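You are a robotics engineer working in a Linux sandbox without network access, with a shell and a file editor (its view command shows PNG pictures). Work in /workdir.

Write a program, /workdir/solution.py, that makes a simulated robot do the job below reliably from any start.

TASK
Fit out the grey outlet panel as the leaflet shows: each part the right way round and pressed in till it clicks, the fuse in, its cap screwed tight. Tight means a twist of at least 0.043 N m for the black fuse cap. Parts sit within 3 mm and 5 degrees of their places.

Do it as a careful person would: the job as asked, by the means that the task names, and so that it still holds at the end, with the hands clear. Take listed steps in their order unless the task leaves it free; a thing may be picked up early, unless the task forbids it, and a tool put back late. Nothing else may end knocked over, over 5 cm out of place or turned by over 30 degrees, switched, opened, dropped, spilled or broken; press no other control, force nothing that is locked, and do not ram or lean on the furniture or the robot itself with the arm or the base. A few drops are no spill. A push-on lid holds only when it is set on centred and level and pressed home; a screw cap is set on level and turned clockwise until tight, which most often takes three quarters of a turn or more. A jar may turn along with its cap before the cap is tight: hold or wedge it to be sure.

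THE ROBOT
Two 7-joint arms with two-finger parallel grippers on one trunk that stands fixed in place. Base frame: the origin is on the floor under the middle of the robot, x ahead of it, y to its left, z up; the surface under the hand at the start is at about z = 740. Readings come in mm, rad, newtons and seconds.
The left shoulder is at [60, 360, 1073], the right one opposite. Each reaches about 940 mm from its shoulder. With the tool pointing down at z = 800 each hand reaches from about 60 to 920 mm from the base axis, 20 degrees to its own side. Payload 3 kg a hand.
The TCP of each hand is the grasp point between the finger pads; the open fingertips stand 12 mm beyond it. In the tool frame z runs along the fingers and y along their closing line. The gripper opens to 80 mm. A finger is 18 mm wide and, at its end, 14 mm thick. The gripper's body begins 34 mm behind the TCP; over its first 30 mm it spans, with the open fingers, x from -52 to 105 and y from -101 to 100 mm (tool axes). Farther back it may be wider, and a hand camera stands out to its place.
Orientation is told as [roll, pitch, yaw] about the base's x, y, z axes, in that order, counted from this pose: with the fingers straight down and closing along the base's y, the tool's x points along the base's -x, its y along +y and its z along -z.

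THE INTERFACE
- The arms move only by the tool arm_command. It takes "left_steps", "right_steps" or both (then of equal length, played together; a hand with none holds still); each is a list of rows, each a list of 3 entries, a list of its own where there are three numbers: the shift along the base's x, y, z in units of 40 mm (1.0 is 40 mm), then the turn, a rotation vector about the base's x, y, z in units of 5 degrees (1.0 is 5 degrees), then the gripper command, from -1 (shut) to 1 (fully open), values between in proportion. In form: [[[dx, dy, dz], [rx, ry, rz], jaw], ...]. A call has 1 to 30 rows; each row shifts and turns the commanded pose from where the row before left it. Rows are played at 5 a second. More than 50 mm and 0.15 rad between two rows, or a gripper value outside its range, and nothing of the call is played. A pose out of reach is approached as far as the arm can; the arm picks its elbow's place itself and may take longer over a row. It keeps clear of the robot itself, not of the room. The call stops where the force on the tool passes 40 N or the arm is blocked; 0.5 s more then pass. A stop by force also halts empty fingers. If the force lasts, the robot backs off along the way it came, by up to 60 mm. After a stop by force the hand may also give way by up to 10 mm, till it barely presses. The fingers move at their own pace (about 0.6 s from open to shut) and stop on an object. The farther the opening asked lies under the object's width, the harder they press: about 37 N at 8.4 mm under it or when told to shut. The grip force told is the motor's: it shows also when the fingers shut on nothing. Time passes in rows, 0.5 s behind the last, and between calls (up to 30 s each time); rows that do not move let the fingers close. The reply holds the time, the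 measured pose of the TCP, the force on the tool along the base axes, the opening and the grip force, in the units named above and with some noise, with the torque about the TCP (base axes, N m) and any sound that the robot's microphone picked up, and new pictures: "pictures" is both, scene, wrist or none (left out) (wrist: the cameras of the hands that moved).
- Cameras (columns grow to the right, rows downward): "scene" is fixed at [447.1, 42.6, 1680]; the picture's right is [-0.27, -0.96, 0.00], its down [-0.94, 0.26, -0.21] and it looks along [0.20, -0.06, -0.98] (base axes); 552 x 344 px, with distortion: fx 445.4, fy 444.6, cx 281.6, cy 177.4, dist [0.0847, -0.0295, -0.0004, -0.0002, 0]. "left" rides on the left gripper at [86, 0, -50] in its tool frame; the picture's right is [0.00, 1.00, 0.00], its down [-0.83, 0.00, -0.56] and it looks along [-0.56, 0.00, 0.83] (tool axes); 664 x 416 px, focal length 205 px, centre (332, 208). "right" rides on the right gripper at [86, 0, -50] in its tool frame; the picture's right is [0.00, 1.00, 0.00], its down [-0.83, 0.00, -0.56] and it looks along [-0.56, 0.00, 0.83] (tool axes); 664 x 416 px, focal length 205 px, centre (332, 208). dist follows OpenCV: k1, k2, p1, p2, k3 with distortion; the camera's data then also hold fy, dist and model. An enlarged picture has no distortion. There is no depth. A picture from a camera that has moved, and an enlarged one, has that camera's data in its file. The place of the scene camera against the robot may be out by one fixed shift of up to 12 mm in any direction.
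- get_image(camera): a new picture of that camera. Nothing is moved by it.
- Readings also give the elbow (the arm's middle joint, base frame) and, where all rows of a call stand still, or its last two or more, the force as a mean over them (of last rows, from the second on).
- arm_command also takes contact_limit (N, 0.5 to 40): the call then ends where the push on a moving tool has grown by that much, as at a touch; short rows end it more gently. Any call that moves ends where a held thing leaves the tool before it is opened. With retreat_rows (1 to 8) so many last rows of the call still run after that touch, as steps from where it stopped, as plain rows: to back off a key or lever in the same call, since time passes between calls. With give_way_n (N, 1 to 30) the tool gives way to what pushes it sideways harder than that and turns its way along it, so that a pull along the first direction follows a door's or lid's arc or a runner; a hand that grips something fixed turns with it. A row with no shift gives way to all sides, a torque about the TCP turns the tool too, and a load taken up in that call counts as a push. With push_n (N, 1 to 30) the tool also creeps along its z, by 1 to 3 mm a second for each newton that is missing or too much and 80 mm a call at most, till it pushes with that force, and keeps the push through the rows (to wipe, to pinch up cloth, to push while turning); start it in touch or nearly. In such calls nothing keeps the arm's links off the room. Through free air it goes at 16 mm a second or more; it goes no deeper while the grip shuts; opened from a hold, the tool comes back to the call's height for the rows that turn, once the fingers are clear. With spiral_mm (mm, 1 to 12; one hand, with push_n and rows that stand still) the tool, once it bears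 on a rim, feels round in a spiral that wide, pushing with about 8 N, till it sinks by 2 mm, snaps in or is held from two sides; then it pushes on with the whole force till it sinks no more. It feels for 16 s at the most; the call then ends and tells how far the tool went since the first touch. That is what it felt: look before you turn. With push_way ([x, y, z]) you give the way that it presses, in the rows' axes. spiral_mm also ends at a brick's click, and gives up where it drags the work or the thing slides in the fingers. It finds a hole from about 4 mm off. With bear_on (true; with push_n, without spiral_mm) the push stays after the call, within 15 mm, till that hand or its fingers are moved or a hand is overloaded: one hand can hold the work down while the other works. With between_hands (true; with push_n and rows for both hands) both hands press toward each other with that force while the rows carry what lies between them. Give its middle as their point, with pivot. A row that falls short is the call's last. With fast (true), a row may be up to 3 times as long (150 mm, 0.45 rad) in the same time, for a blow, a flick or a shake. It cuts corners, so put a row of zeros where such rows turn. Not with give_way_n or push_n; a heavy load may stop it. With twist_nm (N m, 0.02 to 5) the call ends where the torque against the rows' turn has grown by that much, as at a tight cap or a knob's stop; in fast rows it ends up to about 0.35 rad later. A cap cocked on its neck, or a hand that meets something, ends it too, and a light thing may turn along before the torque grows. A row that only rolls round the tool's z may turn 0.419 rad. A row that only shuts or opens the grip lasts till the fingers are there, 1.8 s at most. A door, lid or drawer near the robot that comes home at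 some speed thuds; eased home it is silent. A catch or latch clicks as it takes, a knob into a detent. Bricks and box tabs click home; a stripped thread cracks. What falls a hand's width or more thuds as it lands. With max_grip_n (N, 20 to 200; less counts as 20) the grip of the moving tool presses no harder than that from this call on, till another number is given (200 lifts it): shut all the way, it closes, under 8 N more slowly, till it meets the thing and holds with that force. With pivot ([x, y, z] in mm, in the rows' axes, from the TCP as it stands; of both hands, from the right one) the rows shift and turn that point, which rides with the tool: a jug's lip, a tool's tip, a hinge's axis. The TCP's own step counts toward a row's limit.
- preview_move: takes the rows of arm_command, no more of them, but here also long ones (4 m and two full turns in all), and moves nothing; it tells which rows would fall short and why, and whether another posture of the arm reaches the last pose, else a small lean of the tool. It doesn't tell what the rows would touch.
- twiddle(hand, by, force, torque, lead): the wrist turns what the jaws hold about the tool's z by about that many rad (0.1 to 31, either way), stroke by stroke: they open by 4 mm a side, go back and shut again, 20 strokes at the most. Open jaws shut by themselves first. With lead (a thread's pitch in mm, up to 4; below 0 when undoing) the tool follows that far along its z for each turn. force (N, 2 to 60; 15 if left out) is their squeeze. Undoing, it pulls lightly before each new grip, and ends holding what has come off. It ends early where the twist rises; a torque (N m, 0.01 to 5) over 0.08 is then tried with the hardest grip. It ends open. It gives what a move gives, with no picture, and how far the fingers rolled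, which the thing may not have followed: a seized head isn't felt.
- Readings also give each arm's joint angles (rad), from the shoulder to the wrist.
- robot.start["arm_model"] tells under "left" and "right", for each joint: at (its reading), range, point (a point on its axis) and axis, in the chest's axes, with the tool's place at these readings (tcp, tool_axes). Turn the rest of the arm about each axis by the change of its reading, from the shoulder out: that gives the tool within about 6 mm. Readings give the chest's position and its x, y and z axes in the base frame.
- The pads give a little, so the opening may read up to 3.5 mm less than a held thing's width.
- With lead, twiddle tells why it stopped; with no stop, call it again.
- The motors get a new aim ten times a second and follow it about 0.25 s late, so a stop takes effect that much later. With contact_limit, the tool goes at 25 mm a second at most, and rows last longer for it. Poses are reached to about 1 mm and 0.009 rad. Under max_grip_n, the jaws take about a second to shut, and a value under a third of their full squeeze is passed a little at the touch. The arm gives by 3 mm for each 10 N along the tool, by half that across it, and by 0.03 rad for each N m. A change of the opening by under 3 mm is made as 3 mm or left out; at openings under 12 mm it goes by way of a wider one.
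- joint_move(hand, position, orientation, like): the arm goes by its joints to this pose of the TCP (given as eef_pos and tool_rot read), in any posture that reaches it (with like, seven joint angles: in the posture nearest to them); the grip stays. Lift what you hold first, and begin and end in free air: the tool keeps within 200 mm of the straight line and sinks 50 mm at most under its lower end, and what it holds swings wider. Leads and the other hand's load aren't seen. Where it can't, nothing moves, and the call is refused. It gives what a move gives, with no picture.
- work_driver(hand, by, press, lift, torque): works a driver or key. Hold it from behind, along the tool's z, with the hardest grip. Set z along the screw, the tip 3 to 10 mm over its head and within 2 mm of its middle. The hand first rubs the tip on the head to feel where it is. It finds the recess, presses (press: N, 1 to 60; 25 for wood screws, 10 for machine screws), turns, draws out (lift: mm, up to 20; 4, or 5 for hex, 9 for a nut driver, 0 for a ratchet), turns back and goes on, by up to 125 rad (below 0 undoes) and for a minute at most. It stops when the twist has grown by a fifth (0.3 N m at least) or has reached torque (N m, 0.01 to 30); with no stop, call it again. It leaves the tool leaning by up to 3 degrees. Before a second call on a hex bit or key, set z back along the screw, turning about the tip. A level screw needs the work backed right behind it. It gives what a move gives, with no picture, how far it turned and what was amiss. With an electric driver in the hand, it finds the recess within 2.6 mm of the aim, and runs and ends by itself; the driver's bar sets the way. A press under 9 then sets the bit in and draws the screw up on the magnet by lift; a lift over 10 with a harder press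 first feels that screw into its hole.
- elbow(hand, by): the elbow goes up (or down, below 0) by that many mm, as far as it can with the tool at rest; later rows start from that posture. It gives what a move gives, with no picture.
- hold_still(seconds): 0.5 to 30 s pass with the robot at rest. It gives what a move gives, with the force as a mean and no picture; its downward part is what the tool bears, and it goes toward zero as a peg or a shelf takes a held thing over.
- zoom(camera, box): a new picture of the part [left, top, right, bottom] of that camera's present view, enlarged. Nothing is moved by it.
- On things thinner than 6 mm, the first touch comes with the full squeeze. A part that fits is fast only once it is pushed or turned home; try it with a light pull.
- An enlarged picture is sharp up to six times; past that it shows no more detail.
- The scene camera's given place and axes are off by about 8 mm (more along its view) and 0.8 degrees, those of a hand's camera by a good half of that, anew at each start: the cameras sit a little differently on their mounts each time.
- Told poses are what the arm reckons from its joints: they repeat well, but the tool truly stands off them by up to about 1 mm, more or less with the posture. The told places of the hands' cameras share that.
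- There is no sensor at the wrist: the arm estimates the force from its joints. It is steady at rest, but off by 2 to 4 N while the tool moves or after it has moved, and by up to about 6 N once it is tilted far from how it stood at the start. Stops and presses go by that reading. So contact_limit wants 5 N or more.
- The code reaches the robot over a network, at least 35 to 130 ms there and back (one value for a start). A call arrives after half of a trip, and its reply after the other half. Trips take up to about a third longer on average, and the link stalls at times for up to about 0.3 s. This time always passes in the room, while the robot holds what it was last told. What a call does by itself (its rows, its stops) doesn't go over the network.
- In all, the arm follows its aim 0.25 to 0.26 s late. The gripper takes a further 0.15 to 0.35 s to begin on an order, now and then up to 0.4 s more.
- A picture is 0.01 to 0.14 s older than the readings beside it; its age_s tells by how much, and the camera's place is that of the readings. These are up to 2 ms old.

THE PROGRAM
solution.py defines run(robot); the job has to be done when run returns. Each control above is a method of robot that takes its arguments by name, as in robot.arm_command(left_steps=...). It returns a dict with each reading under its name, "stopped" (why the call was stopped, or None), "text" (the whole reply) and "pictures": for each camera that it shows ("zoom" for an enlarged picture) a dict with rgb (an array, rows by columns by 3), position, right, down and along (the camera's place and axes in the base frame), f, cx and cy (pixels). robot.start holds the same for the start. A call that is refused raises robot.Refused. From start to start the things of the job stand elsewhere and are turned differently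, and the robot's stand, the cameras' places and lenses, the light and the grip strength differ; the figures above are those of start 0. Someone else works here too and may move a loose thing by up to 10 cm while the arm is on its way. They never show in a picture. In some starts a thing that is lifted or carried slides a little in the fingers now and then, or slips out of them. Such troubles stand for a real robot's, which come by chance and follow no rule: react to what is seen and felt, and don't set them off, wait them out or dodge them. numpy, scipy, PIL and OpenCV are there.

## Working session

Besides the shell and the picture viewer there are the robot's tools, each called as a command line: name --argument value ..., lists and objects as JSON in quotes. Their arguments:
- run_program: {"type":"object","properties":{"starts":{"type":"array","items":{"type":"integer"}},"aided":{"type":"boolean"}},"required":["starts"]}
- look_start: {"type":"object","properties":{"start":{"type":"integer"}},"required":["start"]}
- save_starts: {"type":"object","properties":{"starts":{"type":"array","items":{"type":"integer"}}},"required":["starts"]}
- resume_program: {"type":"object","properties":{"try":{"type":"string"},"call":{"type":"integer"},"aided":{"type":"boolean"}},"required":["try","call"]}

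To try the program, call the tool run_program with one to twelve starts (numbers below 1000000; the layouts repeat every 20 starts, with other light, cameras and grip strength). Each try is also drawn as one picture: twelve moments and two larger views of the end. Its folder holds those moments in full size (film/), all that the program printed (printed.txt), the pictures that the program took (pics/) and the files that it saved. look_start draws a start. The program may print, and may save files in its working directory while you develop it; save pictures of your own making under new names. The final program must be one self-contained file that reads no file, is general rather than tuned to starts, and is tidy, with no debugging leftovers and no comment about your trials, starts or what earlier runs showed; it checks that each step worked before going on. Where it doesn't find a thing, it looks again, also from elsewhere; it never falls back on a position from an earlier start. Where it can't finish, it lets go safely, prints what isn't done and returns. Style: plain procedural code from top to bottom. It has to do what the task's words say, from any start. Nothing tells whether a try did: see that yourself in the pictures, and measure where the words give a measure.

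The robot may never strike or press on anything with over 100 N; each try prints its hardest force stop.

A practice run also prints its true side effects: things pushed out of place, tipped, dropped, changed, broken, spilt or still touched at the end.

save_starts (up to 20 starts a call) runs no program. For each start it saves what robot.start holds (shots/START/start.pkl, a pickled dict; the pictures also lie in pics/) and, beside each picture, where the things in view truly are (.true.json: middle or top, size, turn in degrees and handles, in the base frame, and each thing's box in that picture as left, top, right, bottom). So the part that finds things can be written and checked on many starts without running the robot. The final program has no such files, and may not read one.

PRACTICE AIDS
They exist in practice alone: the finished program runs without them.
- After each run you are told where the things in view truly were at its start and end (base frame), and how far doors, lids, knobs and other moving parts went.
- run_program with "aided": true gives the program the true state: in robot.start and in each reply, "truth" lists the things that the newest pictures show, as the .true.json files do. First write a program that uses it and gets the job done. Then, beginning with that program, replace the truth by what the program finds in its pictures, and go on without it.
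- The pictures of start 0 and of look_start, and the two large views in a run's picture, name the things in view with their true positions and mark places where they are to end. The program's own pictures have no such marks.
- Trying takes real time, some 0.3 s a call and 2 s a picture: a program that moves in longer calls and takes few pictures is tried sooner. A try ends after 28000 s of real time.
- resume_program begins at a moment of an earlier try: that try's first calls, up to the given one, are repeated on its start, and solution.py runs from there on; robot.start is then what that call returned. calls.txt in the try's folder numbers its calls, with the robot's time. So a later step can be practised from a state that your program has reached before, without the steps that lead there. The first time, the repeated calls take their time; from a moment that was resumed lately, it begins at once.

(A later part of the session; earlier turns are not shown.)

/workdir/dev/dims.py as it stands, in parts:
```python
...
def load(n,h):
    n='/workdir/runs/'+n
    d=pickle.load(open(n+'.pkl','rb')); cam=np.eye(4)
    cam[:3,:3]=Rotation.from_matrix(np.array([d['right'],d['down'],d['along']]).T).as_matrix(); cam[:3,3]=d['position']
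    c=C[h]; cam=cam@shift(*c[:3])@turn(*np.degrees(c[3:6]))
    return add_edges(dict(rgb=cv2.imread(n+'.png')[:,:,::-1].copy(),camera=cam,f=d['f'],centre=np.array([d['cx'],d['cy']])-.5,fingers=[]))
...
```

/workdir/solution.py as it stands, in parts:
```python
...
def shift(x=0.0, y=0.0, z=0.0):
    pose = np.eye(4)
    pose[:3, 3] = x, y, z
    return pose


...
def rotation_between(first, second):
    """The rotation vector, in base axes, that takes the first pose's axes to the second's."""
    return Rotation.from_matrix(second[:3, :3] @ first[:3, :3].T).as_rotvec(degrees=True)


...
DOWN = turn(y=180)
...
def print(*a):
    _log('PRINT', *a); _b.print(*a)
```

```bash
cd /workdir; cat dev/p5_handle.py dev/p6_fit_parts.py dev/p9_run.py dev/hook.py; cat dev/log.sh dev/ed.py dev/build.sh
```

```text
# ---------------------------------------------------------------- taking and passing parts

# Heights in a part's frame: where the fingertips end when it is held for fitting, and how far
# the fingers of a hand may reach that holds it from behind to pass it on.
TIPS_AT = {MAINS: -1.5, USB: -2.5, ROCKER: -3.0, SOCKET: 4.0, FUSE: 22.0, CAP: 8.0}
TAIL_ENDS = {MAINS: -5.5, USB: -6.0, ROCKER: -6.5, SOCKET: -8.0, FUSE: 18.0, CAP: 5.5}


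def grip_width(kind, grip, margin=0.0):
    """How wide a part is between the fingers, given its pose in the tool frame."""
    points = apply(grip, MODELS[kind]["points"])
    between = points[(np.abs(points[:, 0]) < 9 + margin) & (points[:, 2] < TIP + margin)]
    return np.ptp(between[:, 1]) if len(between) else 0.0


def grasps(part):
    """The (tool pose, use, cost) that can take a part: to fit it, to pass it on, or only to move it."""
    kind, pose = part["kind"], part["pose"]
    axis, corners = pose[:3, 2], part["solid"]["corners"]
    floor = corners[:, 2].min()

    def tool_at(tips, yaw, offset=0.0, lean=0.0):
        z = max(tips[2], floor + 1.2 + 9 * abs(np.sin(np.radians(lean))))
        return shift(*tips[:2], z) @ turn(z=yaw) @ shift(x=offset) @ turn(y=lean) @ shift(z=TIP) @ DOWN

    if abs(axis[2]) > 0.8:
        tips = apply(pose, (0, 0, TIPS_AT[kind] if axis[2] > 0 else TAIL_ENDS[kind]))
        yaws = heading(pose[:3, 0]) + np.arange(0, 360, 15 if kind in ROUND else 90)
        for yaw in yaws:
            yield tool_at(tips, yaw), "fit" if axis[2] > 0 else "pass", 0.0
    else:
        yield tool_at(apply(pose, (0, 0, TAIL_ENDS[kind] - 9)) - (0, 0, 8), heading(axis)), "pass", 0.0
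        tips = apply(pose, MODELS[kind]["middle"]) - (0, 0, 8)
        yaws = heading(axis) + np.arange(0, 360, 90)
    for yaw in yaws:
        limit = np.ptp(apply(turn(z=-yaw), corners)[:, 0]) / 2 - 3
        offsets = limit * np.array([0, 0.5, -0.5, 1, -1]) if limit > 2 else [0.0]
        for offset, lean in itertools.product(offsets, (0, 12, -12, 24, -24)):
            yield tool_at(tips, yaw, offset, lean), "move", 60 + abs(lean) + abs(offset)


def fitting_pose(kind, grip, seat):
    """The tool's pose when a part with this grip is at its seat; round parts leave the yaw at zero."""
    tool = seat @ inverse(grip)
    if kind in ROUND:
        tool = seat @ turn(z=90 - heading(tool[:3, 1])) @ inverse(grip)
    return tool


def fitting_ease(job, hand, kind, grip, seat):
    """How much room the arm has to fit a part with this grip; below 0 it cannot."""
    tool = fitting_pose(kind, grip, seat)
    return min(spare_reach(job, hand, tool), 4 * (15 - angle_between(tool[:3, 2], (0, 0, -1))))


def choose_grasp(job, part, seat):
    """The best (hand, tool pose, opening, use) for taking a part."""
    kind, bodies, best_cost, best = part["kind"], obstacles(job, but=part), np.inf, None
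    for tool, use, cost in sorted(grasps(part), key=lambda grasp: grasp[2]):
        if cost > best_cost + 18:
            break
        grip, way_in = inverse(tool) @ part["pose"], [tool @ shift(z=-back) for back in (0, 25, 55)]
        for spare, needed, penalty in ((15, 8, 0), (13, 4, 10), (9, 2, 35), (6, 1, 90), (4, 0, 150)):
            width = grip_width(kind, grip, 2) + spare
            if width <= 80 and all(clearance(pose, width, bodies) > needed for pose in way_in):
                break
        else:
            continue
        if use == "fit" and kind not in ROUND and (abs(grip[1, 0]) > 0.7) == (kind == MAINS):
            penalty += 20
        for hand in HANDS:
            ease = min(spare_reach(job, hand, pose) for pose in way_in)
            if use == "fit":
                ease = min(ease, fitting_ease(job, hand, kind, grip, seat))
            total = cost + penalty - 0.3 * min(ease, 60) + 0.01 * np.linalg.norm(tool[:3, 3] - job.shoulders[hand])
            if ease > 0 and total < best_cost:
                best_cost, best = total, (hand, tool, width, use)
    if best is None:
        raise Trouble(f"no hand can get at the {kind}")
    return best


def look_again(job, hand, part):
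    """The present pose of a loose part, as this hand sees it from where it is."""
    kind, pose, blockers = part["kind"], part["pose"], obstacles(job, but=part)
    model, standing = MODELS[kind], abs(pose[2, 2]) > 0.8
    view = close_view(job, hand, apply(pose, model["corners"]), 10)
    if kind == FUSE and standing:
        pose, support = fit_standing_fuse(pose, view, blockers)
    else:
        centre, yaws = apply(pose, model["middle"]), (0,) if standing and kind in ROUND else (-8, -4, 0, 4, 8)
        poses = [shift(*centre) @ turn(z=yaw) @ shift(*-centre) @ pose for yaw in yaws]
        pose, support = best_fit(model, view, poses, grid(6, 0.75), 0.7, (2, 2, 0.8, 0.3, 0.3, 3), blockers)
    if support < 0.55:
        job.loose = [other for other in job.loose if other is not part]
        raise Trouble(f"the {kind} is no longer where it was seen")
    return right_way_round(kind, pose, view, blockers)


def close_on(job, hand, kind, pose):
    """Shuts the fingers on a part at this pose and checks that they stop at its width."""
    grip = inverse(tool_pose(job, hand)) @ pose
    width = grip_width(kind, grip)
    set_jaws(job, hand, 0, max_grip_n=25 if kind == FUSE else 200)
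    if not -4 < opening(job, hand) - width < 2:
        raise Trouble(f"the fingers stopped at {opening(job, hand):.0f} mm, not on the {kind}")
    job.held[hand] = {"kind": kind, "pose": shift(y=-apply(grip, MODELS[kind]["middle"])[1]) @ grip}


def check_grip(job, hand):
    """Measures how the part really sits between the fingers."""
    held = job.held[hand]
    kind, model, blockers = held["kind"], MODELS[held["kind"]], obstacles(job)
    view = close_view(job, hand, apply(tool_pose(job, hand) @ held["pose"], model["corners"]), 7)
    tool, axes = view["tool"], view["tool"][:3, :3]
    spread = (2, 1, 1, 1, 3, 1)
    pose, support = refine(model, tool @ held["pose"], [view], spread, axes, blockers=blockers)
    if support < 0.85:
        poses = [tool @ shift(z=6) @ turn(y=tilt) @ shift(z=-6) @ held["pose"] for tilt in range(-30, 31, 3)]
        for _, start in search(model, view, poses, grid(9, 1, axes.T[::2]), 0.7, blockers)[:3]:
            slid, slid_support = refine(model, start, [view], (3, 1, 3, 1, 3, 1), axes, blockers=blockers)
            if slid_support > support + 0.05:
                pose, support = slid, slid_support
    if support < 0.4 or opening(job, hand) < 2:
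        raise Trouble(f"the {kind} is not seen in the {hand} hand")
    held["pose"] = inverse(tool) @ right_way_round(kind, pose, view, blockers)


def pick(job, part, seat):
    """Picks a loose part up; returns the hand and what its grip is good for."""
    kind = part["kind"]
    for _ in range(3):
        hand, tool, width, use = choose_grasp(job, part, seat)
        park(job, other_hand(hand))
        job.jaws[hand] = width
        travel(job, hand, tool @ shift(z=-55))
        planned, pose = tool, look_again(job, hand, part)
        tool = turn(z=rotation_between(part["pose"], pose)[2]) @ tool
        tool[:3, 3] = apply(pose @ inverse(part["pose"]), planned[:3, 3])
        part.update(thing(kind, pose))
        if apart(tool, planned) < 3.5:
            break
    else:
        raise Trouble(f"the {kind} does not stay in one place")
    move(job, hand, tool @ shift(z=-45))
    if any(creep(job, hand, tool @ shift(z=-back), pace=5) > 2.5 for back in (22, 0)):
        raise Trouble(f"the fingers met something on their way down to the {kind}")
    close_on(job, hand, kind, part["pose"])
    job.loose = [other for other in job.loose if other is not part]
    move(job, hand, shift(z=45) @ tool_pose(job, hand), pace=12)
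    check_grip(job, hand)
    return hand, use


def free_spot(job, x, y):
    """A point of the mat near (x, y) with room all round."""
    points = grid(100, 10) + (x, y, job.table + 5)
    room = np.min([outside(body, points) for body in obstacles(job)], axis=0)
    return points[np.argmax(np.minimum(room, 70) - 0.15 * np.linalg.norm(points[:, :2] - (x, y), axis=1))] - (0, 0, 5)


def let_go(job, hand, rise=45.0):
    """Opens the fingers a little and draws them straight back."""
    set_jaws(job, hand, opening(job, hand) + 8)
    job.held[hand] = None
    move(job, hand, tool_pose(job, hand) @ shift(z=-rise), within=4, pace=15)


def put_down(job, hand):
    """Sets the held part on a free spot that both hands can reach."""
    kind, grip = job.held[hand]["kind"], job.held[hand]["pose"]
    spot, options = free_spot(job, 480, 120 * SIDE[hand]), []
    spins = range(0, 360, 5) if kind in ROUND else (0,)
    for rest, spin in itertools.product(RESTS[kind], spins):
        tool = rest @ turn(z=spin) @ inverse(grip)
        options.append((angle_between(tool[:3, 2], (0, 0, -1)), turn(z=90 - heading(tool[:3, 1])) @ tool))
    tool = shift(*spot) @ min(options, key=lambda option: option[0])[1]
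    park(job, other_hand(hand))
    travel(job, hand, shift(z=25) @ tool)
    creep(job, hand, shift(z=-0.5) @ tool)
    let_go(job, hand)
    job.loose.append(thing(kind, tool @ grip))


def hand_over(job, giver):
    """Passes a part that is held from behind to the other hand, which takes it along its axis."""
    taker, held, side = other_hand(giver), job.held[giver], SIDE[giver]
    kind, model = held["kind"], MODELS[held["kind"]]

    def taking_pose(pose, giving):
        yaw = heading(-pose[:3, :3].T @ giving[:3, 1]) - 90
        return pose @ shift(z=TIPS_AT[kind] + TIP) @ turn(z=yaw if kind in ROUND else 90 * round(yaw / 90)) @ DOWN

    tilt = angle_between(taking_pose(held["pose"], np.eye(4))[:3, 2], (0, 0, 1)) / 2
    giving = turn(x=-side * tilt) @ turn(z=-side * 90) @ DOWN
    lowest = apply(giving, hand_shape(0)["corners"])[:, 2].min()
    giving = shift(*free_spot(job, 460, 0) + (0, 0, 50 - lowest)) @ giving
    travel(job, giver, giving)
    check_grip(job, giver)
    pose = tool_pose(job, giver) @ held["pose"]
    taking = taking_pose(pose, giving)
    job.jaws[taker] = grip_width(kind, inverse(taking) @ pose, 0.5) + 14
    travel(job, taker, taking @ shift(z=-130), within=5)
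    move(job, taker, taking @ shift(z=-35))
    view = close_view(job, taker, apply(pose, model["corners"]), 8)
    blockers = [moved(solid(corners), tool_pose(job, giver)) for corners in fingers(opening(job, giver))]
    pose = search(model, view, [pose], grid(5, 0.7, taking[:3, :2].T), 0.6, blockers)[0][1]
    pose, support = refine(model, pose, [view], (2, 2, 1, 1.5, 1.5, 1.5), taking[:3, :3], 1.5, blockers)
    if support < 0.4:
        raise Trouble(f"the {taker} hand does not see the {kind} in the {giver} hand")
    taking = taking_pose(pose, giving)
    home_in(job, taker, taking @ shift(z=-12), -16 * taking[:3, 2])
    if creep(job, taker, taking) > 3:
        raise Trouble(f"the {taker} hand met something before it reached the {kind}")
    close_on(job, taker, kind, pose)
    let_go(job, giver, rise=110)
    park(job, giver)
    check_grip(job, taker)
    return taker


def fetch(job, kind, seat):
    """Gets a part of this kind into a hand, held so that it can be fitted; returns the hand."""
    for _ in range(4):
        parts = [part for part in job.loose if part["kind"] == kind]
        if not parts:
            raise Trouble(f"no loose {kind} was found")
        hand, use = pick(job, min(parts, key=lambda part: np.linalg.norm(part["pose"][:3, 3] - seat[:3, 3])), seat)
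        if use == "pass":
            hand = hand_over(job, hand)
        if use != "move" and fitting_ease(job, hand, kind, job.held[hand]["pose"], seat) > 0:
            return hand
        put_down(job, hand)
    raise Trouble(f"no grip was found that lets the {kind} be fitted")


# ---------------------------------------------------------------- fitting parts

# The seats in the panel's frame, in the leaflet's order.
SEATS = [(kind, shift(x, y)) for kind, x, y, _, _ in CUTOUTS]
SEATS += [(FUSE, SEATS[-1][1] @ shift(z=-16)), (CAP, SEATS[-1][1] @ shift(z=3))]
# How far above its seat a part begins to enter, and where it is let go.
ENTRY = {MAINS: 19.2, USB: 20.0, ROCKER: 20.0, SOCKET: 26.0, FUSE: 26.0, CAP: 7.0}
LEAVE = {MAINS: 4.0, USB: 4.5, ROCKER: 5.0, SOCKET: 4.0, FUSE: 8.0, CAP: 3.0}
# The height of the face that is pressed, and the opening for it: the rocker is pressed on its bezel.
PRESS = {MAINS: (4.5, 14.0), USB: (4.0, 0.0), ROCKER: (3.0, 26.0), SOCKET: (10.0, 0.0)}


def fit_panel(job, hand, blockers=()):
    """The panel's pose as this hand sees it from where it is."""
    model = panel_model(min(len(job.fitted), len(CUTOUTS)))
    view = close_view(job, hand, apply(job.panel, model["points"][::10]), 5)
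    poses = [job.panel @ shift(z=z) @ turn(z=yaw) for z in (-2, -1, 0, 1, 2) for yaw in (-0.6, 0, 0.6)]
    pose, support = best_fit(model, view, poses, grid(4, 0.33), 0.3, (2, 2, 1.5, 0.4, 0.4, 1), blockers)
    if support < 0.4:
        raise Trouble("the panel is not seen in its place")
    return pose


def seat_on(panel, seat):
    """A seat in the base frame, taken as level."""
    return shift(*(panel @ seat)[:3, 3]) @ turn(z=heading(panel[:3, 0]))


def insert(job, hand, seat):
    """Brings the held part into its opening, as far as the fingers can go with it."""
    held = job.held[hand]
    kind, entry = held["kind"], ENTRY[held["kind"]]

    def above(target, height):
        return shift(z=height) @ fitting_pose(kind, held["pose"], target)

    for _ in range(3):
        travel(job, hand, above(seat_on(job.panel, seat), entry + 22))
        check_grip(job, hand)
        in_hand = [moved(body, tool_pose(job, hand) @ held["pose"]) for body in MODELS[kind]["solids"]]
        target = seat_on(fit_panel(job, hand, in_hand), seat)
        if fitting_ease(job, hand, kind, held["pose"], target) < 0:
            break
        leave = LEAVE[kind]
        while clearance(above(target, leave), opening(job, hand) + 9, fixtures(job)) < 1 and leave < entry - 6:
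            leave += 0.5
        home_in(job, hand, above(target, entry + 2.5), (0, 0, 13))
        creep(job, hand, above(target, leave), pace=2)
        wanted = above(target, entry - min(6.0, entry - leave - 1.5))[2, 3]
        if tool_pose(job, hand)[2, 3] > wanted:
            play(job, hand, still(2), push_n=5 if kind in (FUSE, CAP) else 8, spiral_mm=4, push_way=[0, 0, -1])
        if tool_pose(job, hand)[2, 3] < wanted:
            return target
        move(job, hand, shift(z=20) @ tool_pose(job, hand), pace=8)
    raise Trouble(f"the {kind} does not go into its opening")


def height_over_seat(job, hand, kind, seat):
    """How far a part stands above its seat, or None where it is not seen there."""
    model, tool = MODELS[kind], tool_pose(job, hand)
    seen = seat_on(job.panel, seat)
    job.jaws[hand] = 50.0
    travel(job, hand, shift(*seen[:2, 3], job.panel[2, 3] + 75) @ turn(z=heading(tool[:3, 1]) - 90) @ DOWN)
    seen = seat_on(fit_panel(job, hand, [moved(HULLS[kind], seen)]), seat)
    blockers = [moved(solid(PANEL_PLATE), seen @ inverse(seat)), *(part["solid"] for part in job.fitted
                                                                  if kind != CAP or part["kind"] != FUSE)]
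    view = close_view(job, hand, apply(seen, model["corners"]), 8)
    heights = np.outer(np.arange(-2, 14, 0.25), (0, 0, 1))
    pose = search(model, view, [seen], heights, 0.4, blockers)[0][1]
    pose, support = refine(model, pose, [view], (0.1, 0.1, 2, 1, 1, 0.5), reach=1.0, blockers=blockers)
    if support < 0.45 or right_way_round(kind, pose, view, blockers) is not pose:
        return None
    return pose[2, 3] - seen[2, 3]


def press(job, hand, kind, target):
    """Presses a part that stands in its opening, harder and harder, till it clicks."""
    top, width = PRESS[kind]
    clicks, yaw = job.clicks, heading(tool_pose(job, hand)[:3, 1]) - 90
    yaw = -90 * SIDE[hand] if kind == ROCKER else 90 * round(yaw / 90)
    tool = target @ shift(z=top + TIP) @ turn(z=yaw) @ DOWN
    job.jaws[hand] = width
    move(job, hand, at_height(tool_pose(job, hand), tool[2, 3] + 25), shift(z=25) @ tool)
    creep(job, hand, shift(z=9) @ tool, pace=4)
    creep(job, hand, tool, pace=3)
    for force in (14, 20, 26, 30):
        if job.clicks == clicks:
            play(job, hand, still(8), push_n=force)
    move(job, hand, shift(z=40) @ tool_pose(job, hand), within=15, pace=15)


def screw_tight(job, hand):
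    """Turns the cap till the twist stays up; returns whether it did."""
    for torque in (0.075, 0.1):
        for _ in range(6):
            note_reply(job, job.robot.twiddle(hand=hand, by=25, force=15, torque=torque, lead=1.0))
            job.aims[hand] = tool_pose(job, hand)
            if "twist" in job.now["text"]:
                break
        else:
            return False
    return True


def fit_part(job, kind, seat):
    """One step of the leaflet."""
    hand = fetch(job, kind, seat_on(job.panel, seat))
    target = insert(job, hand, seat)
    if kind == CAP:
        screw_tight(job, hand)
    let_go(job, hand, rise=25)
    if kind in PRESS:
        press(job, hand, kind, target)
    height = height_over_seat(job, hand, kind, seat)
    if height is None or abs(height) > 1.2:
        raise Trouble(f"the {kind} is not home")
    job.fitted.append(thing(kind, seat_on(job.panel, seat)))


# ---------------------------------------------------------------- the job

def begin(robot):
    start = robot.start
    job = SimpleNamespace(robot=robot, now=start, clicks=0, table=TABLE_Z, panel=None, leaflet=None, loose=[],
                          fitted=[], aims={}, jaws={}, held={}, shoulders={}, lenses={}, told_mounts={}, mounts={})
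    for hand in HANDS:
        picture = start["pictures"][hand]
        job.aims[hand], job.jaws[hand], job.held[hand] = tool_pose(job, hand), 80.0, None
        job.shoulders[hand] = np.array(start["chest position"]) + start["arm_model"][hand]["point"][0]
        job.lenses[hand] = {"f": picture["f"], "size": np.array(np.shape(picture["rgb"])[1::-1])}
        job.told_mounts[hand] = job.mounts[hand] = inverse(tool_pose(job, hand)) @ told_camera(picture)
    return job


def free_hands(job):
    """Sets down what a hand still holds, or opens it, and lifts both hands clear."""
    for hand in HANDS:
        try:
            if job.held[hand] and opening(job, hand) > 2:
                move(job, hand, shift(z=30) @ tool_pose(job, hand), within=15, pace=10)
                put_down(job, hand)
        except (Trouble, job.robot.Refused):
            pass
        try:
            if job.held[hand] or tool_pose(job, hand)[2, 3] < job.table + 110:
                let_go(job, hand, rise=60)
        except (Trouble, job.robot.Refused):
            pass


def do_step(job, kind, seat):
    """Does one step of the leaflet; after any trouble it looks for the things anew and tries again."""
    for attempt in range(3):
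        try:
            if attempt:
                survey(job, overviews(job, nudge=20 * (attempt % 3)))
            fit_part(job, kind, seat)
            return True
        except (Trouble, job.robot.Refused) as trouble:
            print(f"{kind}: {trouble}")
            free_hands(job)
    return False


def run(robot):
    job = begin(robot)
    views = overviews(job)
    find_panel(job, views)
    for hand in HANDS:
        calibrate(job, hand)
    survey(job, views)
    for kind, seat in SEATS:
        if not do_step(job, kind, seat):
            break
    for hand in HANDS:
        park(job, hand)


# ======== development hooks ========
import pickle, time as _t, os
np.set_printoptions(precision=2, suppress=True, linewidth=200)
_D = {'n': 0, 'job': None, 't0': _t.time()}
def _log(*a):
    j = _D['job']
    print('[%4.0f %5.1f v%d]' % (_t.time() - _D['t0'], j.now['time_s'] if j else 0, _D['n']), *a, flush=True)
def _p(pose):
    return '(%.1f %.1f %.1f yaw %.1f up %s)' % (*pose[:3, 3], heading(pose[:3, 0]), pose[:3, 2].round(3))
def _wrap(name, after=None, before=None):
    if name not in globals(): return
    f = globals()[name]
    def g(*a, **k):
        if before: before(*a, **k)
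        try:
            r = f(*a, **k)
        except Trouble as e:
            if not getattr(e, 'logged', 0): _log('TROUBLE in', name, e); e.logged = 1
            raise
        if after: after(r, *a, **k)
        return r
    globals()[name] = g
def _mv(v, job, hand, pic):
    _D['n'] += 1; v['n'] = _D['n']
    d = {k: v[k] for k in ('hand', 'tool', 'camera', 'f', 'centre', 'n')}; d['opening'] = opening(job, hand)
    pickle.dump(d, open('v%03d.pkl' % v['n'], 'wb'))
    cv2.imwrite('v%03d.png' % v['n'], v['rgb'][:, :, ::-1])
_wrap('make_view', _mv)
_wrap('begin', lambda j, r: _D.update(job=j))
def _cal(r, job, hand):
    d = inverse(job.told_mounts[hand]) @ job.mounts[hand]
    _log('cal', hand, d[:3, 3], rotation_between(np.eye(4), d), 'panel', _p(job.panel))
    pickle.dump({k: v for k, v in vars(job).items() if k not in ('robot', 'now')}, open('job.pkl', 'wb'))
_wrap('calibrate', _cal)
_wrap('find_panel', lambda r, job, v: _log('panel', r, _p(job.panel)))
_wrap('find_leaflet', lambda r, job, f: _log('leaflet', None if r is None else r['corners'][:, :3].round(0).tolist()))
_wrap('identify', lambda r, job, view, spot, c, reach: _log('identify', np.round(spot), len(c), round(reach), '%.2f' % r[0], r[1] and r[1]['kind'], r[1] and _p(r[1]['pose'])))
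_wrap('fit_standing_fuse', lambda r, *a: _log('fuse', '%.2f' % r[1], _p(r[0])))
def _nr(r, job, reply):
    extra = [l[:150] for l in reply['text'].split('\n') if not l.startswith(('left', 'right', 'chest', 'time_s', 'stops so', 'stopped in')) and l.strip()]
    if extra or r: _log('   reply', r and r[:110], extra)
_wrap('note_reply', _nr)
_S = {}
def _rf(r, model, pose, views, *a, **k): _S['support'] = r[1]
_wrap('refine', _rf); _wrap('best_fit', lambda r, *a, **k: _S.update(support=r[1]))
_wrap('right_way_round', lambda r, k, p, *a: (_S.update(support=_S['keep']), r is not p and _log('flipped')), lambda *a: _S.update(keep=_S.get('support')))
def _t_(job, hand): return _p(tool_pose(job, hand) @ DOWN) + ' open %.1f F %s' % (opening(job, hand), np.array(job.now[hand + '_wrist_force']))
_wrap('choose_grasp', lambda r, job, part, seat: _log('grasp', part['kind'], r[0], r[3], _p(r[1] @ DOWN), 'open %.0f gap %.1f' % (r[2], clearance(r[1], r[2], obstacles(job, but=part))), 'reach %.0f' % spare_reach(job, r[0], r[1])))
_wrap('look_again', lambda r, job, hand, part: _log('again %.2f' % _S['support'], _p(r), 'was', _p(part['pose'])))
_wrap('close_on', lambda r, job, hand, kind, pose: _log('closed', _t_(job, hand), 'grip', _p(DOWN @ job.held[hand]['pose'])))
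_wrap('check_grip', lambda r, job, hand: _log('grip %.2f' % _S['support'], _p(DOWN @ job.held[hand]['pose'])))
_wrap('creep', lambda r, job, hand, goal, **k: r > 1.2 and _log('creep left %.1f' % r, 'off', tool_pose(job, hand)[:3, 3] - goal[:3, 3], _t_(job, hand)))
_wrap('fit_panel', lambda r, job, hand, *a: _log('panel %.2f' % _S['support'], hand, _p(r)))
_wrap('insert', lambda r, job, hand, seat: _log('inserted', _t_(job, hand), 'part-seat', (tool_pose(job, hand) @ job.held[hand]['pose'])[:3, 3] - r[:3, 3]))
_wrap('height_over_seat', lambda r, job, hand, kind, seat: _log('height', kind, r, '%.2f' % _S['support']))
_wrap('put_down', lambda r, job, hand: _log('put down', _p(job.loose[-1]['pose'])))
def _pl(r, job, hand, steps, **o):
    if 'push_n' in o: _log('push', o, _t_(job, hand))
_wrap('play', _pl)
def _mvv(r, job, hand, *goals, within=2.5, **k):
    if 0: _log('trim', tool_pose(job, hand)[:3, 3] - goals[-1][:3, 3], rotation_between(goals[-1], tool_pose(job, hand)))
_wrap('move', _mvv)

import builtins as _b, sys as _sys
_out = open('log.txt', 'w')
def _log(*a):
    j = _D['job']
    _b.print('[%4.0f %5.1f v%d]' % (_t.time() - _D['t0'], j.now['time_s'] if j else 0, _D['n']), *a, flush=True, file=_out)
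def print(*a):
    _log('PRINT', *a); _b.print(*a)
#!/bin/bash
cut -c1-${W:-200} /workdir/runs/$1*/log.txt | sed 's/up \[[-0. ]*1\.\]//g' | grep -v -E "${X:-zzzz}"
def sub(f,a,b):
    s=open('/workdir/dev/'+f).read(); assert s.count(a)==1,(f,a,s.count(a)); open('/workdir/dev/'+f,'w').write(s.replace(a,b))
def fn(f,name,new):
    import re
    s=open('/workdir/dev/'+f).read()
    m=re.search(r'^(@functools.cache\n)?def %s\(.*?(?=^\n\n\S|\Z)'%name,s,re.S|re.M); assert m,name
    open('/workdir/dev/'+f,'w').write(s[:m.start()]+new.lstrip('\n')+s[m.end()+(2 if not new and m.end()<len(s) else 0):])
#!/bin/bash
cd /workdir; cat dev/p[0-9]_*.py > solution.py; [ "$1" = final ] || cat dev/hook.py $1 >> solution.py; python3 -c "import solution" && wc -l solution.py; rm -rf __pycache__
```

```bash
cd /workdir; dev/log.sh 017_start9 | tail -150; cat runs/017_start9/printed.txt | tail -40
```

```text
[  12  20.9 v5] panel True (630.7 -19.1 776.0 yaw 0.1 )
[  31  47.2 v12] cal left [ 1.37 -0.12  4.55] [-0.88 -0.09 -0.21] panel (630.2 -19.7 776.6 yaw 0.1 )
[  51  78.0 v19] cal right [-0.98 -2.83  1.86] [-0.21 -0.15 -0.16] panel (629.9 -20.6 775.6 yaw 0.1 )
[  52  78.0 v19] leaflet [[835.0, -337.0, 740.0], [1025.0, -307.0, 1005.0], [1025.0, -307.0, 740.0], [769.0, 77.0, 740.0], [960.0, 108.0, 1005.0], [960.0, 108.0, 740.0]]
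[  65  90.7 v20] identify [712. 251. 740.] 7 9 0.83 mains outlet (707.5 246.6 760.0 yaw 44.1 up [-0.01  0.    1.  ])
[  72  95.4 v21] identify [820. 188. 740.] 7 9 0.83 mains outlet (813.8 186.9 760.3 yaw 166.2 up [-0.    0.01  1.  ])
[  79 100.5 v22] identify [541.  36. 740.] 7 9 0.75 rocker (539.8 36.4 759.0 yaw -57.5 )
[  87 109.8 v23] identify [731. -96. 740.] 7 9 0.80 USB module (726.5 -95.7 760.0 yaw 72.7 )
[  96 114.1 v24] identify [ 548. -202.  740.] 7 9 0.79 fuse cap (547.0 -202.5 739.6 yaw -1.5 )
[ 105 118.4 v25] identify [ 685. -235.  740.] 7 9 0.95 fuse block (675.2 -240.7 739.9 yaw 0.1 up [-0.01 -0.    1.  ])
[ 106 118.4 v25] fuse 0.86 (676.3 -263.1 743.9 yaw 0.1 up [-0.04  0.02  1.  ])
[ 115 122.5 v26] identify [ 720. -196.  740.] 7 9 0.78 fuse socket (712.5 -191.5 749.0 yaw 110.8 up [-0.89  0.45  0.11])
[ 115 122.5 v26] grasp mains outlet left fit (813.8 186.9 770.8 yaw 166.2 ) open 59 gap 6.7 reach 13
[ 123 135.0 v27] again 0.96 (813.9 186.8 760.0 yaw 166.3 up [ 0.01 -0.    1.  ]) was (813.8 186.9 760.3 yaw 166.2 up [-0.    0.01  1.  ])
[ 126 142.1 v27] closed (813.5 187.7 770.2 yaw 166.4 ) open 45.0 F [-1.4  0.4  0.3] grip (0.1 -0.0 -10.6 yaw -0.1 up [-0.01 -0.    1.  ])
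[ 127 143.5 v27]    reply stopped in row 5 (left hand): the held thing left the tool; the commanded pose is now the measured one []
[ 127 143.5 v27] TROUBLE in move the left hand was stopped: stopped in row 5 (left hand): the held thing left the tool; the commanded pose is now the measured one
[ 127 143.5 v27] PRINT mains outlet: the left hand was stopped: stopped in row 5 (left hand): the held thing left the tool; the commanded pose is now the measured one
[ 133 157.8 v27] put down (480.0 120.0 758.8 yaw -0.1 )
[ 145 178.0 v31] leaflet [[835.0, -339.0, 740.0], [1025.0, -309.0, 1005.0], [1025.0, -309.0, 740.0], [769.0, 75.0, 740.0], [960.0, 106.0, 1005.0], [960.0, 106.0, 740.0]]
[ 162 187.8 v32] identify [820. 189. 740.] 7 9 0.84 mains outlet (813.6 188.0 760.3 yaw 166.1 up [0.   0.01 1.  ])
[ 163 187.8 v32] grasp mains outlet left fit (813.6 188.0 770.8 yaw 166.1 ) open 59 gap 6.5 reach 14
[ 168 196.3 v33] again 0.95 (814.0 187.6 760.2 yaw 166.4 up [ 0.01 -0.    1.  ]) was (813.6 188.0 760.3 yaw 166.1 up [0.   0.01 1.  ])
[ 171 203.3 v33] closed (814.1 188.1 771.2 yaw 166.7 ) open 44.6 F [-2.4 -0.1  0.2] grip (-0.1 -0.0 -10.9 yaw -0.4 up [-0.01 -0.    1.  ])
[ 173 204.9 v34] grip 0.98 (-0.1 0.1 -11.1 yaw -0.4 up [-0.01  0.    1.  ])
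[ 179 211.5 v35] grip 0.96 (-0.1 0.1 -11.1 yaw -0.4 up [-0.01  0.    1.  ])
[ 180 211.5 v36] panel 0.94 left (629.7 -19.8 776.4 yaw -0.0 )
[ 184 218.7 v36] inserted (646.8 -18.1 791.4 yaw 0.3 up [ 0.01 -0.    1.  ]) open 44.6 F [-0.2  0.3  0.8] part-seat [-0.01 -0.31  3.77]
[ 188 225.8 v36]    reply stopped in row 5 (left hand): the force on the tool changed by as much as was asked; the commanded pose now li []
[ 190 228.0 v36] push {'push_n': 14} (647.8 -18.4 793.9 yaw 0.2 up [-0.    0.01  1.  ]) open 13.9 F [-2.9  1.1 14. ]
[ 192 230.2 v36] push {'push_n': 20} (647.8 -18.4 793.8 yaw 0.2 up [-0.01  0.01  1.  ]) open 13.9 F [-6.4  3.3 19.7]
[ 195 232.4 v36]    reply None ['heard: snap']
[ 195 232.4 v36] push {'push_n': 26} (647.9 -18.4 793.0 yaw 0.2 ) open 14.0 F [-10.    5.4  26.7]
[ 197 235.5 v37] panel 0.97 left (630.0 -20.1 776.6 yaw 0.1 )
[ 198 235.5 v38] height mains outlet -0.047908338086813274 0.99
[ 198 235.5 v38] grasp mains outlet left fit (707.6 246.6 770.5 yaw 44.1 ) open 61 gap 77.3 reach 56
[ 200 239.0 v39] TROUBLE in look_again the mains outlet is no longer where it was seen
[ 200 239.0 v39] PRINT mains outlet: the mains outlet is no longer where it was seen
[ 211 259.0 v43] leaflet [[835.0, -337.0, 740.0], [1025.0, -307.0, 1005.0], [1025.0, -307.0, 740.0], [769.0, 77.0, 740.0], [960.0, 108.0, 1005.0], [960.0, 108.0, 740.0]]
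[ 218 267.6 v44] identify [698. 191. 740.] 7 9 0.78 mains outlet (693.5 187.9 760.2 yaw 33.9 )
[ 218 267.6 v44] grasp mains outlet left fit (693.5 187.8 770.7 yaw 33.9 ) open 61 gap 37.9 reach 61
[ 221 271.9 v45] again 0.93 (693.8 188.3 760.4 yaw 33.8 up [-0.01 -0.    1.  ]) was (693.5 187.9 760.2 yaw 33.9 )
[ 224 278.8 v45] closed (693.9 187.5 771.2 yaw 33.8 ) open 44.6 F [-1.8 -2.6  0.3] grip (-0.0 0.0 -11.0 yaw -0.1 )
[ 226 280.4 v46] grip 0.98 (-0.0 0.1 -11.0 yaw -0.0 up [-0.01 -0.    1.  ])
[ 228 283.6 v47] grip 0.98 (-0.1 0.1 -11.0 yaw 0.1 up [-0.01 -0.    1.  ])
[ 229 283.6 v48] panel 0.91 left (629.8 -20.1 776.6 yaw 0.1 )
[ 234 290.8 v48] inserted (612.7 -18.0 791.3 yaw 0.2 up [0.01 0.   1.  ]) open 44.6 F [-1.2 -1.  -0.6] part-seat [-0.38  0.02  3.78]
[ 238 298.2 v48]    reply stopped in row 4 (left hand): the force on the tool changed by as much as was asked; the commanded pose now li []
[ 240 300.4 v48]    reply None ['heard: snap']
[ 240 300.4 v48] push {'push_n': 14} (613.9 -18.0 793.0 yaw 0.2 ) open 13.7 F [-3.7  1.2 14.9]
[ 243 303.5 v49] panel 0.98 left (630.2 -20.1 776.6 yaw 0.1 )
[ 244 303.5 v50] height mains outlet 0.06250897256222743 0.90
[ 244 303.5 v50] grasp USB module right fit (726.5 -95.7 769.5 yaw 162.7 ) open 43 gap 10.8 reach 59
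[ 249 314.1 v51] again 0.90 (726.4 -95.4 760.0 yaw 72.7 ) was (726.5 -95.7 760.0 yaw 72.7 )
[ 252 320.9 v51] closed (726.5 -95.4 770.7 yaw 162.6 up [-0.01 -0.    1.  ]) open 26.8 F [ 3.3 -2.2  3.6] grip (0.1 -0.0 -10.1 yaw -89.8 up [-0.01 -0.    1.  ])
[ 254 322.4 v52] grip 0.84 (-0.4 -0.8 -10.6 yaw -90.0 up [-0.02  0.    1.  ])
[ 258 326.3 v53] grip 0.86 (-0.4 -0.8 -10.6 yaw -90.1 up [-0.02  0.    1.  ])
[ 259 326.3 v54] panel 0.86 right (630.4 -20.6 775.6 yaw 0.1 )
[ 264 333.7 v54] inserted (629.7 31.9 790.8 yaw 90.1 up [0.01 0.02 1.  ]) open 26.8 F [0.1 1.1 0.7] part-seat [ 0.13 -0.08  4.7 ]
[ 268 341.1 v54]    reply stopped in row 4 (right hand): the force on the tool changed by as much as was asked; the commanded pose now l []
[ 268 341.1 v54] creep left 2.7 off [ 0.21 -0.1   2.67] (630.5 31.3 794.2 yaw 90.2 ) open 0.0 F [-1.1  0.7  1.2]
[ 271 343.2 v54] push {'push_n': 14} (630.9 31.9 794.2 yaw 90.2 ) open 0.0 F [-4.2 -0.9 14.3]
[ 273 345.6 v54] push {'push_n': 20} (630.9 31.9 794.1 yaw 90.2 ) open 0.0 F [-6.4 -2.7 20.2]
[ 276 347.8 v54]    reply None ['heard: snap']
[ 276 347.8 v54] push {'push_n': 26} (630.8 31.5 792.9 yaw 90.2 ) open 0.0 F [-9.8 -6.4 25.5]
[ 278 350.9 v55] panel 0.85 right (630.2 -20.1 775.4 yaw -0.0 )
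[ 279 350.9 v56] height USB module 0.6781175149627643 0.96
[ 279 350.9 v56] grasp rocker left fit (539.8 36.5 768.0 yaw -147.5 ) open 47 gap 8.4 reach 87
[ 284 361.1 v57] again 0.90 (538.6 36.5 759.9 yaw -57.6 up [ 0.01 -0.    1.  ]) was (539.8 36.4 759.0 yaw -57.5 )
[ 286 366.2 v57] creep left 1.4 off [0.39 0.04 1.32] (539.0 36.6 770.2 yaw -147.5 ) open 46.6 F [-2.9 -1.4  1.2]
[ 288 368.0 v57] closed (538.9 36.6 770.1 yaw -147.5 ) open 30.8 F [-2.9 -1.4  1.2] grip (0.4 0.0 -10.3 yaw 89.9 )
[ 289 369.6 v58] grip 0.88 (0.2 0.1 -10.0 yaw 90.0 )
[ 292 372.6 v59] grip 0.91 (0.3 0.1 -10.0 yaw 89.9 )
[ 293 372.6 v60] panel 0.93 left (630.0 -19.6 776.2 yaw -0.1 )
[ 299 380.0 v60] inserted (643.8 -68.4 791.9 yaw -90.2 ) open 30.8 F [-0.1  0.5  1.3] part-seat [ 0.07 -0.37  5.52]
[ 303 387.8 v60]    reply stopped in row 5 (left hand): the force on the tool changed by as much as was asked; the commanded pose now li []
[ 303 387.8 v60] creep left 1.5 off [ 0.25 -0.67  1.33] (644.1 -69.0 792.7 yaw -89.9 ) open 25.7 F [-0.7  0.   1.1]
[ 306 389.9 v60] push {'push_n': 14} (645.1 -69.3 792.2 yaw -89.8 ) open 25.7 F [-3.7 -0.3 14.1]
[ 308 392.1 v60]    reply None ['heard: snap']
[ 308 392.1 v60] push {'push_n': 20} (644.8 -69.4 791.1 yaw -89.8 ) open 25.7 F [-6.1  2.3 19.3]
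[ 311 395.5 v61] panel 0.91 left (630.3 -19.6 776.2 yaw 0.1 )
[ 311 395.5 v62] height rocker -0.1965611903763147 0.86
[ 311 395.5 v62] grasp fuse socket right pass (727.5 -199.1 752.9 yaw 153.2 ) open 29 gap 10.3 reach 60
[ 316 406.3 v63] again 0.98 (711.9 -191.1 749.1 yaw 111.7 up [-0.89  0.45  0.11]) was (712.5 -191.5 749.0 yaw 110.8 up [-0.89  0.45  0.11])
[ 320 413.0 v63] closed (727.5 -198.1 753.0 yaw 153.1 ) open 12.8 F [-1.9  0.   2.7] grip (17.1 0.0 -3.8 yaw -39.7 up [0.99 0.   0.11])
[ 322 414.6 v64] grip 0.89 (17.5 -0.7 -4.4 yaw -38.5 up [0.99 0.01 0.12])
[ 327 418.8 v65] grip 0.92 (17.7 -0.7 -4.5 yaw -38.3 up [0.99 0.01 0.12])
[ 339 432.9 v66] closed (460.4 26.4 851.9 yaw -90.4 up [-0.    0.68  0.74]) open 9.5 F [-3.2  0.5  2.6] grip (-0.1 0.0 -15.2 yaw 175.1 )
[ 347 441.9 v67] grip 0.97 (-0.3 0.1 -15.8 yaw 175.1 )
[ 351 446.2 v67]    reply stopped in row 5 (left hand): the held thing left the tool; the commanded pose is now the measured one []
[ 351 446.2 v67] TROUBLE in move the left hand was stopped: stopped in row 5 (left hand): the held thing left the tool; the commanded pose is now the measured one
[ 351 446.2 v67] PRINT fuse socket: the left hand was stopped: stopped in row 5 (left hand): the held thing left the tool; the commanded pose is now the measured one
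[ 363 468.8 v71] leaflet [[835.0, -339.0, 740.0], [1025.0, -309.0, 1005.0], [1025.0, -309.0, 740.0], [769.0, 75.0, 740.0], [960.0, 106.0, 1005.0], [960.0, 106.0, 740.0]]
[ 369 477.4 v72] identify [475.  25. 740.] 7 9 0.89 fuse socket (476.7 33.5 749.5 yaw 38.5 up [0.14 0.98 0.1 ])
[ 370 477.4 v72] grasp fuse socket right pass (474.4 16.7 753.3 yaw 82.0 ) open 29 gap 10.7 reach 150
[ 375 487.8 v73] again 0.97 (477.0 33.4 748.3 yaw 36.9 up [0.15 0.98 0.1 ]) was (476.7 33.5 749.5 yaw 38.5 up [0.14 0.98 0.1 ])
[ 376 491.0 v73] creep left 1.2 off [-0.7  -0.3   0.93] (473.8 16.4 775.1 yaw 81.8 ) open 28.4 F [-0.5  0.9  3.3]
[ 377 492.8 v73]    reply stopped in row 6 (right hand): the force on the tool passed its limit at 40 N (the readings are from after the []
[ 378 494.6 v73] closed (474.3 16.3 752.4 yaw 81.8 ) open 12.4 F [ 0.4 -0.4  1.3] grip (17.3 -0.0 -4.1 yaw -44.4 up [ 0.99 -0.    0.1 ])
[ 381 496.2 v74] grip 0.89 (18.1 -1.0 -4.4 yaw -48.2 up [ 1.   -0.01  0.09])
[ 384 498.9 v75] grip 0.95 (18.3 -1.0 -4.4 yaw -47.8 up [ 1.   -0.01  0.09])
[ 399 513.3 v76] closed (459.7 27.6 853.9 yaw -90.1 up [0.   0.74 0.67]) open 9.0 F [-3.1 -0.4  1.4] grip (-0.3 0.0 -16.3 yaw 174.7 )
[ 406 522.1 v77] grip 0.96 (-0.5 0.1 -16.3 yaw 174.7 )
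[ 412 529.2 v77] TROUBLE in move the left hand cannot get to [609. -69. 840.]
[ 412 529.2 v77] PRINT fuse socket: the left hand cannot get to [609. -69. 840.]
[ 418 537.0 v77] creep left 1.5 off [0.6  0.21 1.31] (481.1 120.1 782.6 yaw 0.1 ) open 9.0 F [-2.1  0.9  3.1]
[ 420 540.1 v77] put down (480.0 120.0 765.5 yaw 174.7 )
[ 431 560.3 v81] leaflet [[833.0, -331.0, 740.0], [1023.0, -301.0, 1005.0], [1023.0, -301.0, 740.0], [767.0, 83.0, 740.0], [958.0, 114.0, 1005.0], [958.0, 114.0, 740.0]]
[ 432 560.3 v81] grasp fuse socket left fit (480.0 120.0 781.5 yaw -155.3 ) open 34 gap 44.2 reach 74
[ 437 570.8 v82] again 0.87 (480.4 120.5 766.2 yaw 174.4 ) was (480.0 120.0 765.5 yaw 174.7 )
[ 440 577.5 v82] closed (480.9 120.6 781.8 yaw -155.6 ) open 9.5 F [-0.3 -0.2  2.5] grip (0.5 0.0 -15.5 yaw -30.0 up [-0.01  0.    1.  ])
[ 442 579.1 v83] grip 0.94 (0.5 0.2 -15.7 yaw -30.0 up [-0.01 -0.02  1.  ])
[ 448 586.6 v83] TROUBLE in move the left hand cannot get to [609. -69. 839.]
[ 448 586.6 v83] PRINT fuse socket: the left hand cannot get to [609. -69. 839.]
[ 454 594.5 v83] creep left 1.2 off [-0.06 -0.18  1.19] (479.6 119.9 781.9 yaw -0.1 up [0.01 0.02 1.  ]) open 9.5 F [-2.6 -1.2  3.2]
[ 456 597.7 v83] put down (480.0 120.0 765.5 yaw -30.0 )
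mains outlet: the left hand was stopped: stopped in row 5 (left hand): the held thing left the tool; the commanded pose is now the measured one
mains outlet: the mains outlet is no longer where it was seen
fuse socket: the left hand was stopped: stopped in row 5 (left hand): the held thing left the tool; the commanded pose is now the measured one
fuse socket: the left hand cannot get to [609. -69. 840.]
fuse socket: the left hand cannot get to [609. -69. 839.]
```

```bash
cd /workdir; ls runs/017_start9 | grep -v '^v[0-9]' ; grep -n "52[0-9]\.\|58[0-9]\." runs/017_start9/calls.txt | cut -c1-300; python3 - <<'E'
import pickle
s=pickle.load(open('shots/0/start.pkl','rb'))
import pprint
pprint.pprint(s['arm_model'])
E
```

```text
calls.txt
film
film.png
job.pkl
log.txt
pics
printed.txt
solution.py
282:282 522.1 s arm_command
283:283 522.2 s zoom
284:284 526.9 s arm_command
285:285 527.6 s arm_command
286:286 528.4 s arm_command
287:287 529.2 s arm_command
315:315 584.2 s arm_command
316:316 585.0 s arm_command
317:317 585.8 s arm_command
318:318 586.6 s arm_command
319:319 588.2 s arm_command
{'left': {'at': [0.15795,
                 -0.23108,
                 0.11345,
                 2.32356,
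                 0.02985,
                 1.04615,
                 0.25255],
          'axis': [[0.0, 0.0, -1.0],
                   [0.1572, 0.9876, 0.0],
                   [0.2261, -0.036, -0.9734],
                   [0.265, 0.9639, 0.0259],
                   [-0.8387, 0.2172, 0.4995],
                   [0.2507, 0.9681, 0.0001],
                   [-0.0017, 0.0003, 1.0]],
          'point': [[60.0, 360.0, 0.0],
                    [60.0, 360.0, 0.0],
                    [-11.5, 371.4, 307.6],
                    [65.9, 349.6, 326.4],
                    [427.2, 253.5, 206.0],
                    [427.2, 253.5, 206.0],
                    [512.6, 231.4, 99.2]],
          'range': [[-2.86234, 2.86234],
                    [-1.72788, 1.72788],
                    [-2.86234, 2.86234],
                    [0.10472, 3.03687],
                    [-2.86234, 2.86234],
                    [-0.57596, 3.12414],
                    [-3.64774, 2.07694]],
          'slides': [False, False, False, False, False, False, False],
          'tcp': [512.7, 231.4, -0.8],
          'tool_axes': [[-1.0, 0.0009, -0.0017],
                        [0.0009, 1.0, -0.0003],
                        [0.0017, -0.0003, -1.0]]},
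 'right': {'at': [0.08151,
                  -0.13177,
                  0.05393,
                  2.30837,
                  0.0089,
                  0.96569,
                  0.12933],
           'axis': [[0.0, 0.0, 1.0],
                    [-0.0814, 0.9967, 0.0],
                    [-0.1309, -0.0107, 0.9913],
                    [-0.1346, 0.9909, -0.0071],
                    [0.815, 0.1067, -0.5695],
                    [-0.1297, 0.9916, 0.0002],
                    [-0.0008, 0.0001, -1.0]],
           'point': [[60.0, -360.0, 0.0],
                     [60.0, -360.0, 0.0],
                     [18.6, -363.4, 313.3],
                     [99.7, -352.3, 324.1],
                     [459.1, -304.5, 173.2],
                     [459.1, -304.5, 173.2],
                     [546.3, -293.1, 66.1]],
           'range': [[-2.86234, 2.86234],
                     [-1.72788, 1.72788],
                     [-2.86234, 2.86234],
                     [0.10472, 3.03687],
                     [-2.86234, 2.86234],
                     [-0.57596, 3.12414],
                     [-3.64774, 2.07694]],
           'slides': [False, False, False, False, False, False, False],
           'tcp': [546.2, -293.1, -33.9],
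           'tool_axes': [[-1.0, -0.0006, 0.0008],
                         [-0.0006, 1.0, 0.0001],
                         [-0.0008, 0.0001, -1.0]]}}
```

```bash
cd /workdir; for r in 017_start10 017_start5; do echo == $r; W=260 dev/log.sh $r | grep -B4 -A4 -E "40 N|TROUBLE"; done
```

```text
== 017_start10
[ 181 153.2 v28] identify [ 631. -640.  740.] 7 9 0.15 fuse (620.4 -649.4 739.9 yaw 0.1 up [0.   0.01 1.  ])
[ 197 153.2 v28] identify [ 631. -640.  740.] 29 27 0.16 fuse block (602.6 -664.6 739.8 yaw -89.8 )
[ 197 153.2 v28] grasp mains outlet left fit (700.3 89.8 770.8 yaw 10.9 ) open 61 gap 10.8 reach 76
[ 206 177.0 v29] again 0.99 (700.4 90.2 760.1 yaw -169.0 ) was (700.3 89.8 760.3 yaw -169.1 )
[ 209 184.1 v29] TROUBLE in close_on the fingers stopped at 0 mm, not on the mains outlet
[ 209 184.1 v29] PRINT mains outlet: the fingers stopped at 0 mm, not on the mains outlet
[ 220 204.3 v33] leaflet [[758.0, -303.0, 740.0], [950.0, -318.0, 1005.0], [950.0, -318.0, 740.0], [790.0, 115.0, 740.0], [983.0, 100.0, 1005.0], [983.0, 100.0, 740.0]]
[ 228 213.9 v34] identify [748.  51. 740.] 7 9 0.82 mains outlet (742.0 50.2 760.2 yaw -165.4 )
[ 228 213.9 v34] grasp mains outlet left fit (742.0 50.2 770.7 yaw 14.6 ) open 61 gap 27.3 reach 37
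== 017_start5
[ 238 237.4 v36] grip 0.99 (-0.5 -0.1 -10.9 yaw 0.1 )
[ 241 241.5 v37] grip 0.98 (-0.5 -0.1 -10.9 yaw 0.0 )
[ 242 241.5 v38] panel 0.94 left (629.4 -70.9 776.5 yaw 0.1 )
[ 247 248.9 v38] inserted (613.1 -68.9 790.9 yaw 0.2 ) open 44.9 F [-1.1  0.9 -0.1] part-seat [ 0.28 -0.16  3.5 ]
[ 252 257.1 v38]    reply stopped in row 2 (left hand): the force on the tool passed its limit at 40 N (the readings are from after the  []
[ 252 257.1 v38] push {'push_n': 14} (613.0 -69.3 793.8 yaw -0.1 ) open 13.9 F [-1.3  0.6  1.1]
[ 255 259.3 v38] push {'push_n': 20} (613.8 -70.1 794.1 yaw -0.1 ) open 13.9 F [-4.2  5.3 18.7]
[ 257 261.5 v38]    reply None ['heard: snap']
[ 257 261.5 v38] push {'push_n': 26} (613.3 -69.9 792.7 yaw -0.1 ) open 13.9 F [-10.7  10.   27.8]
```

```bash
cd /workdir; cp solution.py dev/sol_017.py; cat > dev/x_probe.py <<'E'

def run(robot):
    s = robot.start
    print(s['text'])
    now = s
    def tp(hand):
        pose = shift(*now[f"{hand}_eef_pos"]); pose[:3, :3] = Rotation.from_euler("xyz", now[f"{hand}_tool_rot"]).as_matrix(); return pose @ DOWN
    goal = shift(609, -69, 839) @ DOWN
    cur = tp('left')
    row = [[float(v) / 40 for v in goal[:3, 3] - cur[:3, 3]], [float(v) / 5 for v in rotation_between(cur, goal)], -1]
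    print(row)
    r = robot.preview_move(left_steps=[row]); print(r['text']); print(r.keys())
    r = robot.arm_command(left_steps=[[[0,0,1],[0,0,0],-1]]*2); print(r['text'])
    r = robot.elbow(hand='left', by=100); print(r['text'])
    r = robot.joint_move(hand='left', position=[609,-69,900], orientation=[0,0,0], like=[0.157, -0.23, 0.113, 2.323, 0.03, 1.045, 0.253]); print(r['text'])
E
dev/build.sh dev/x_probe.py
```

```text
1338 solution.py
```

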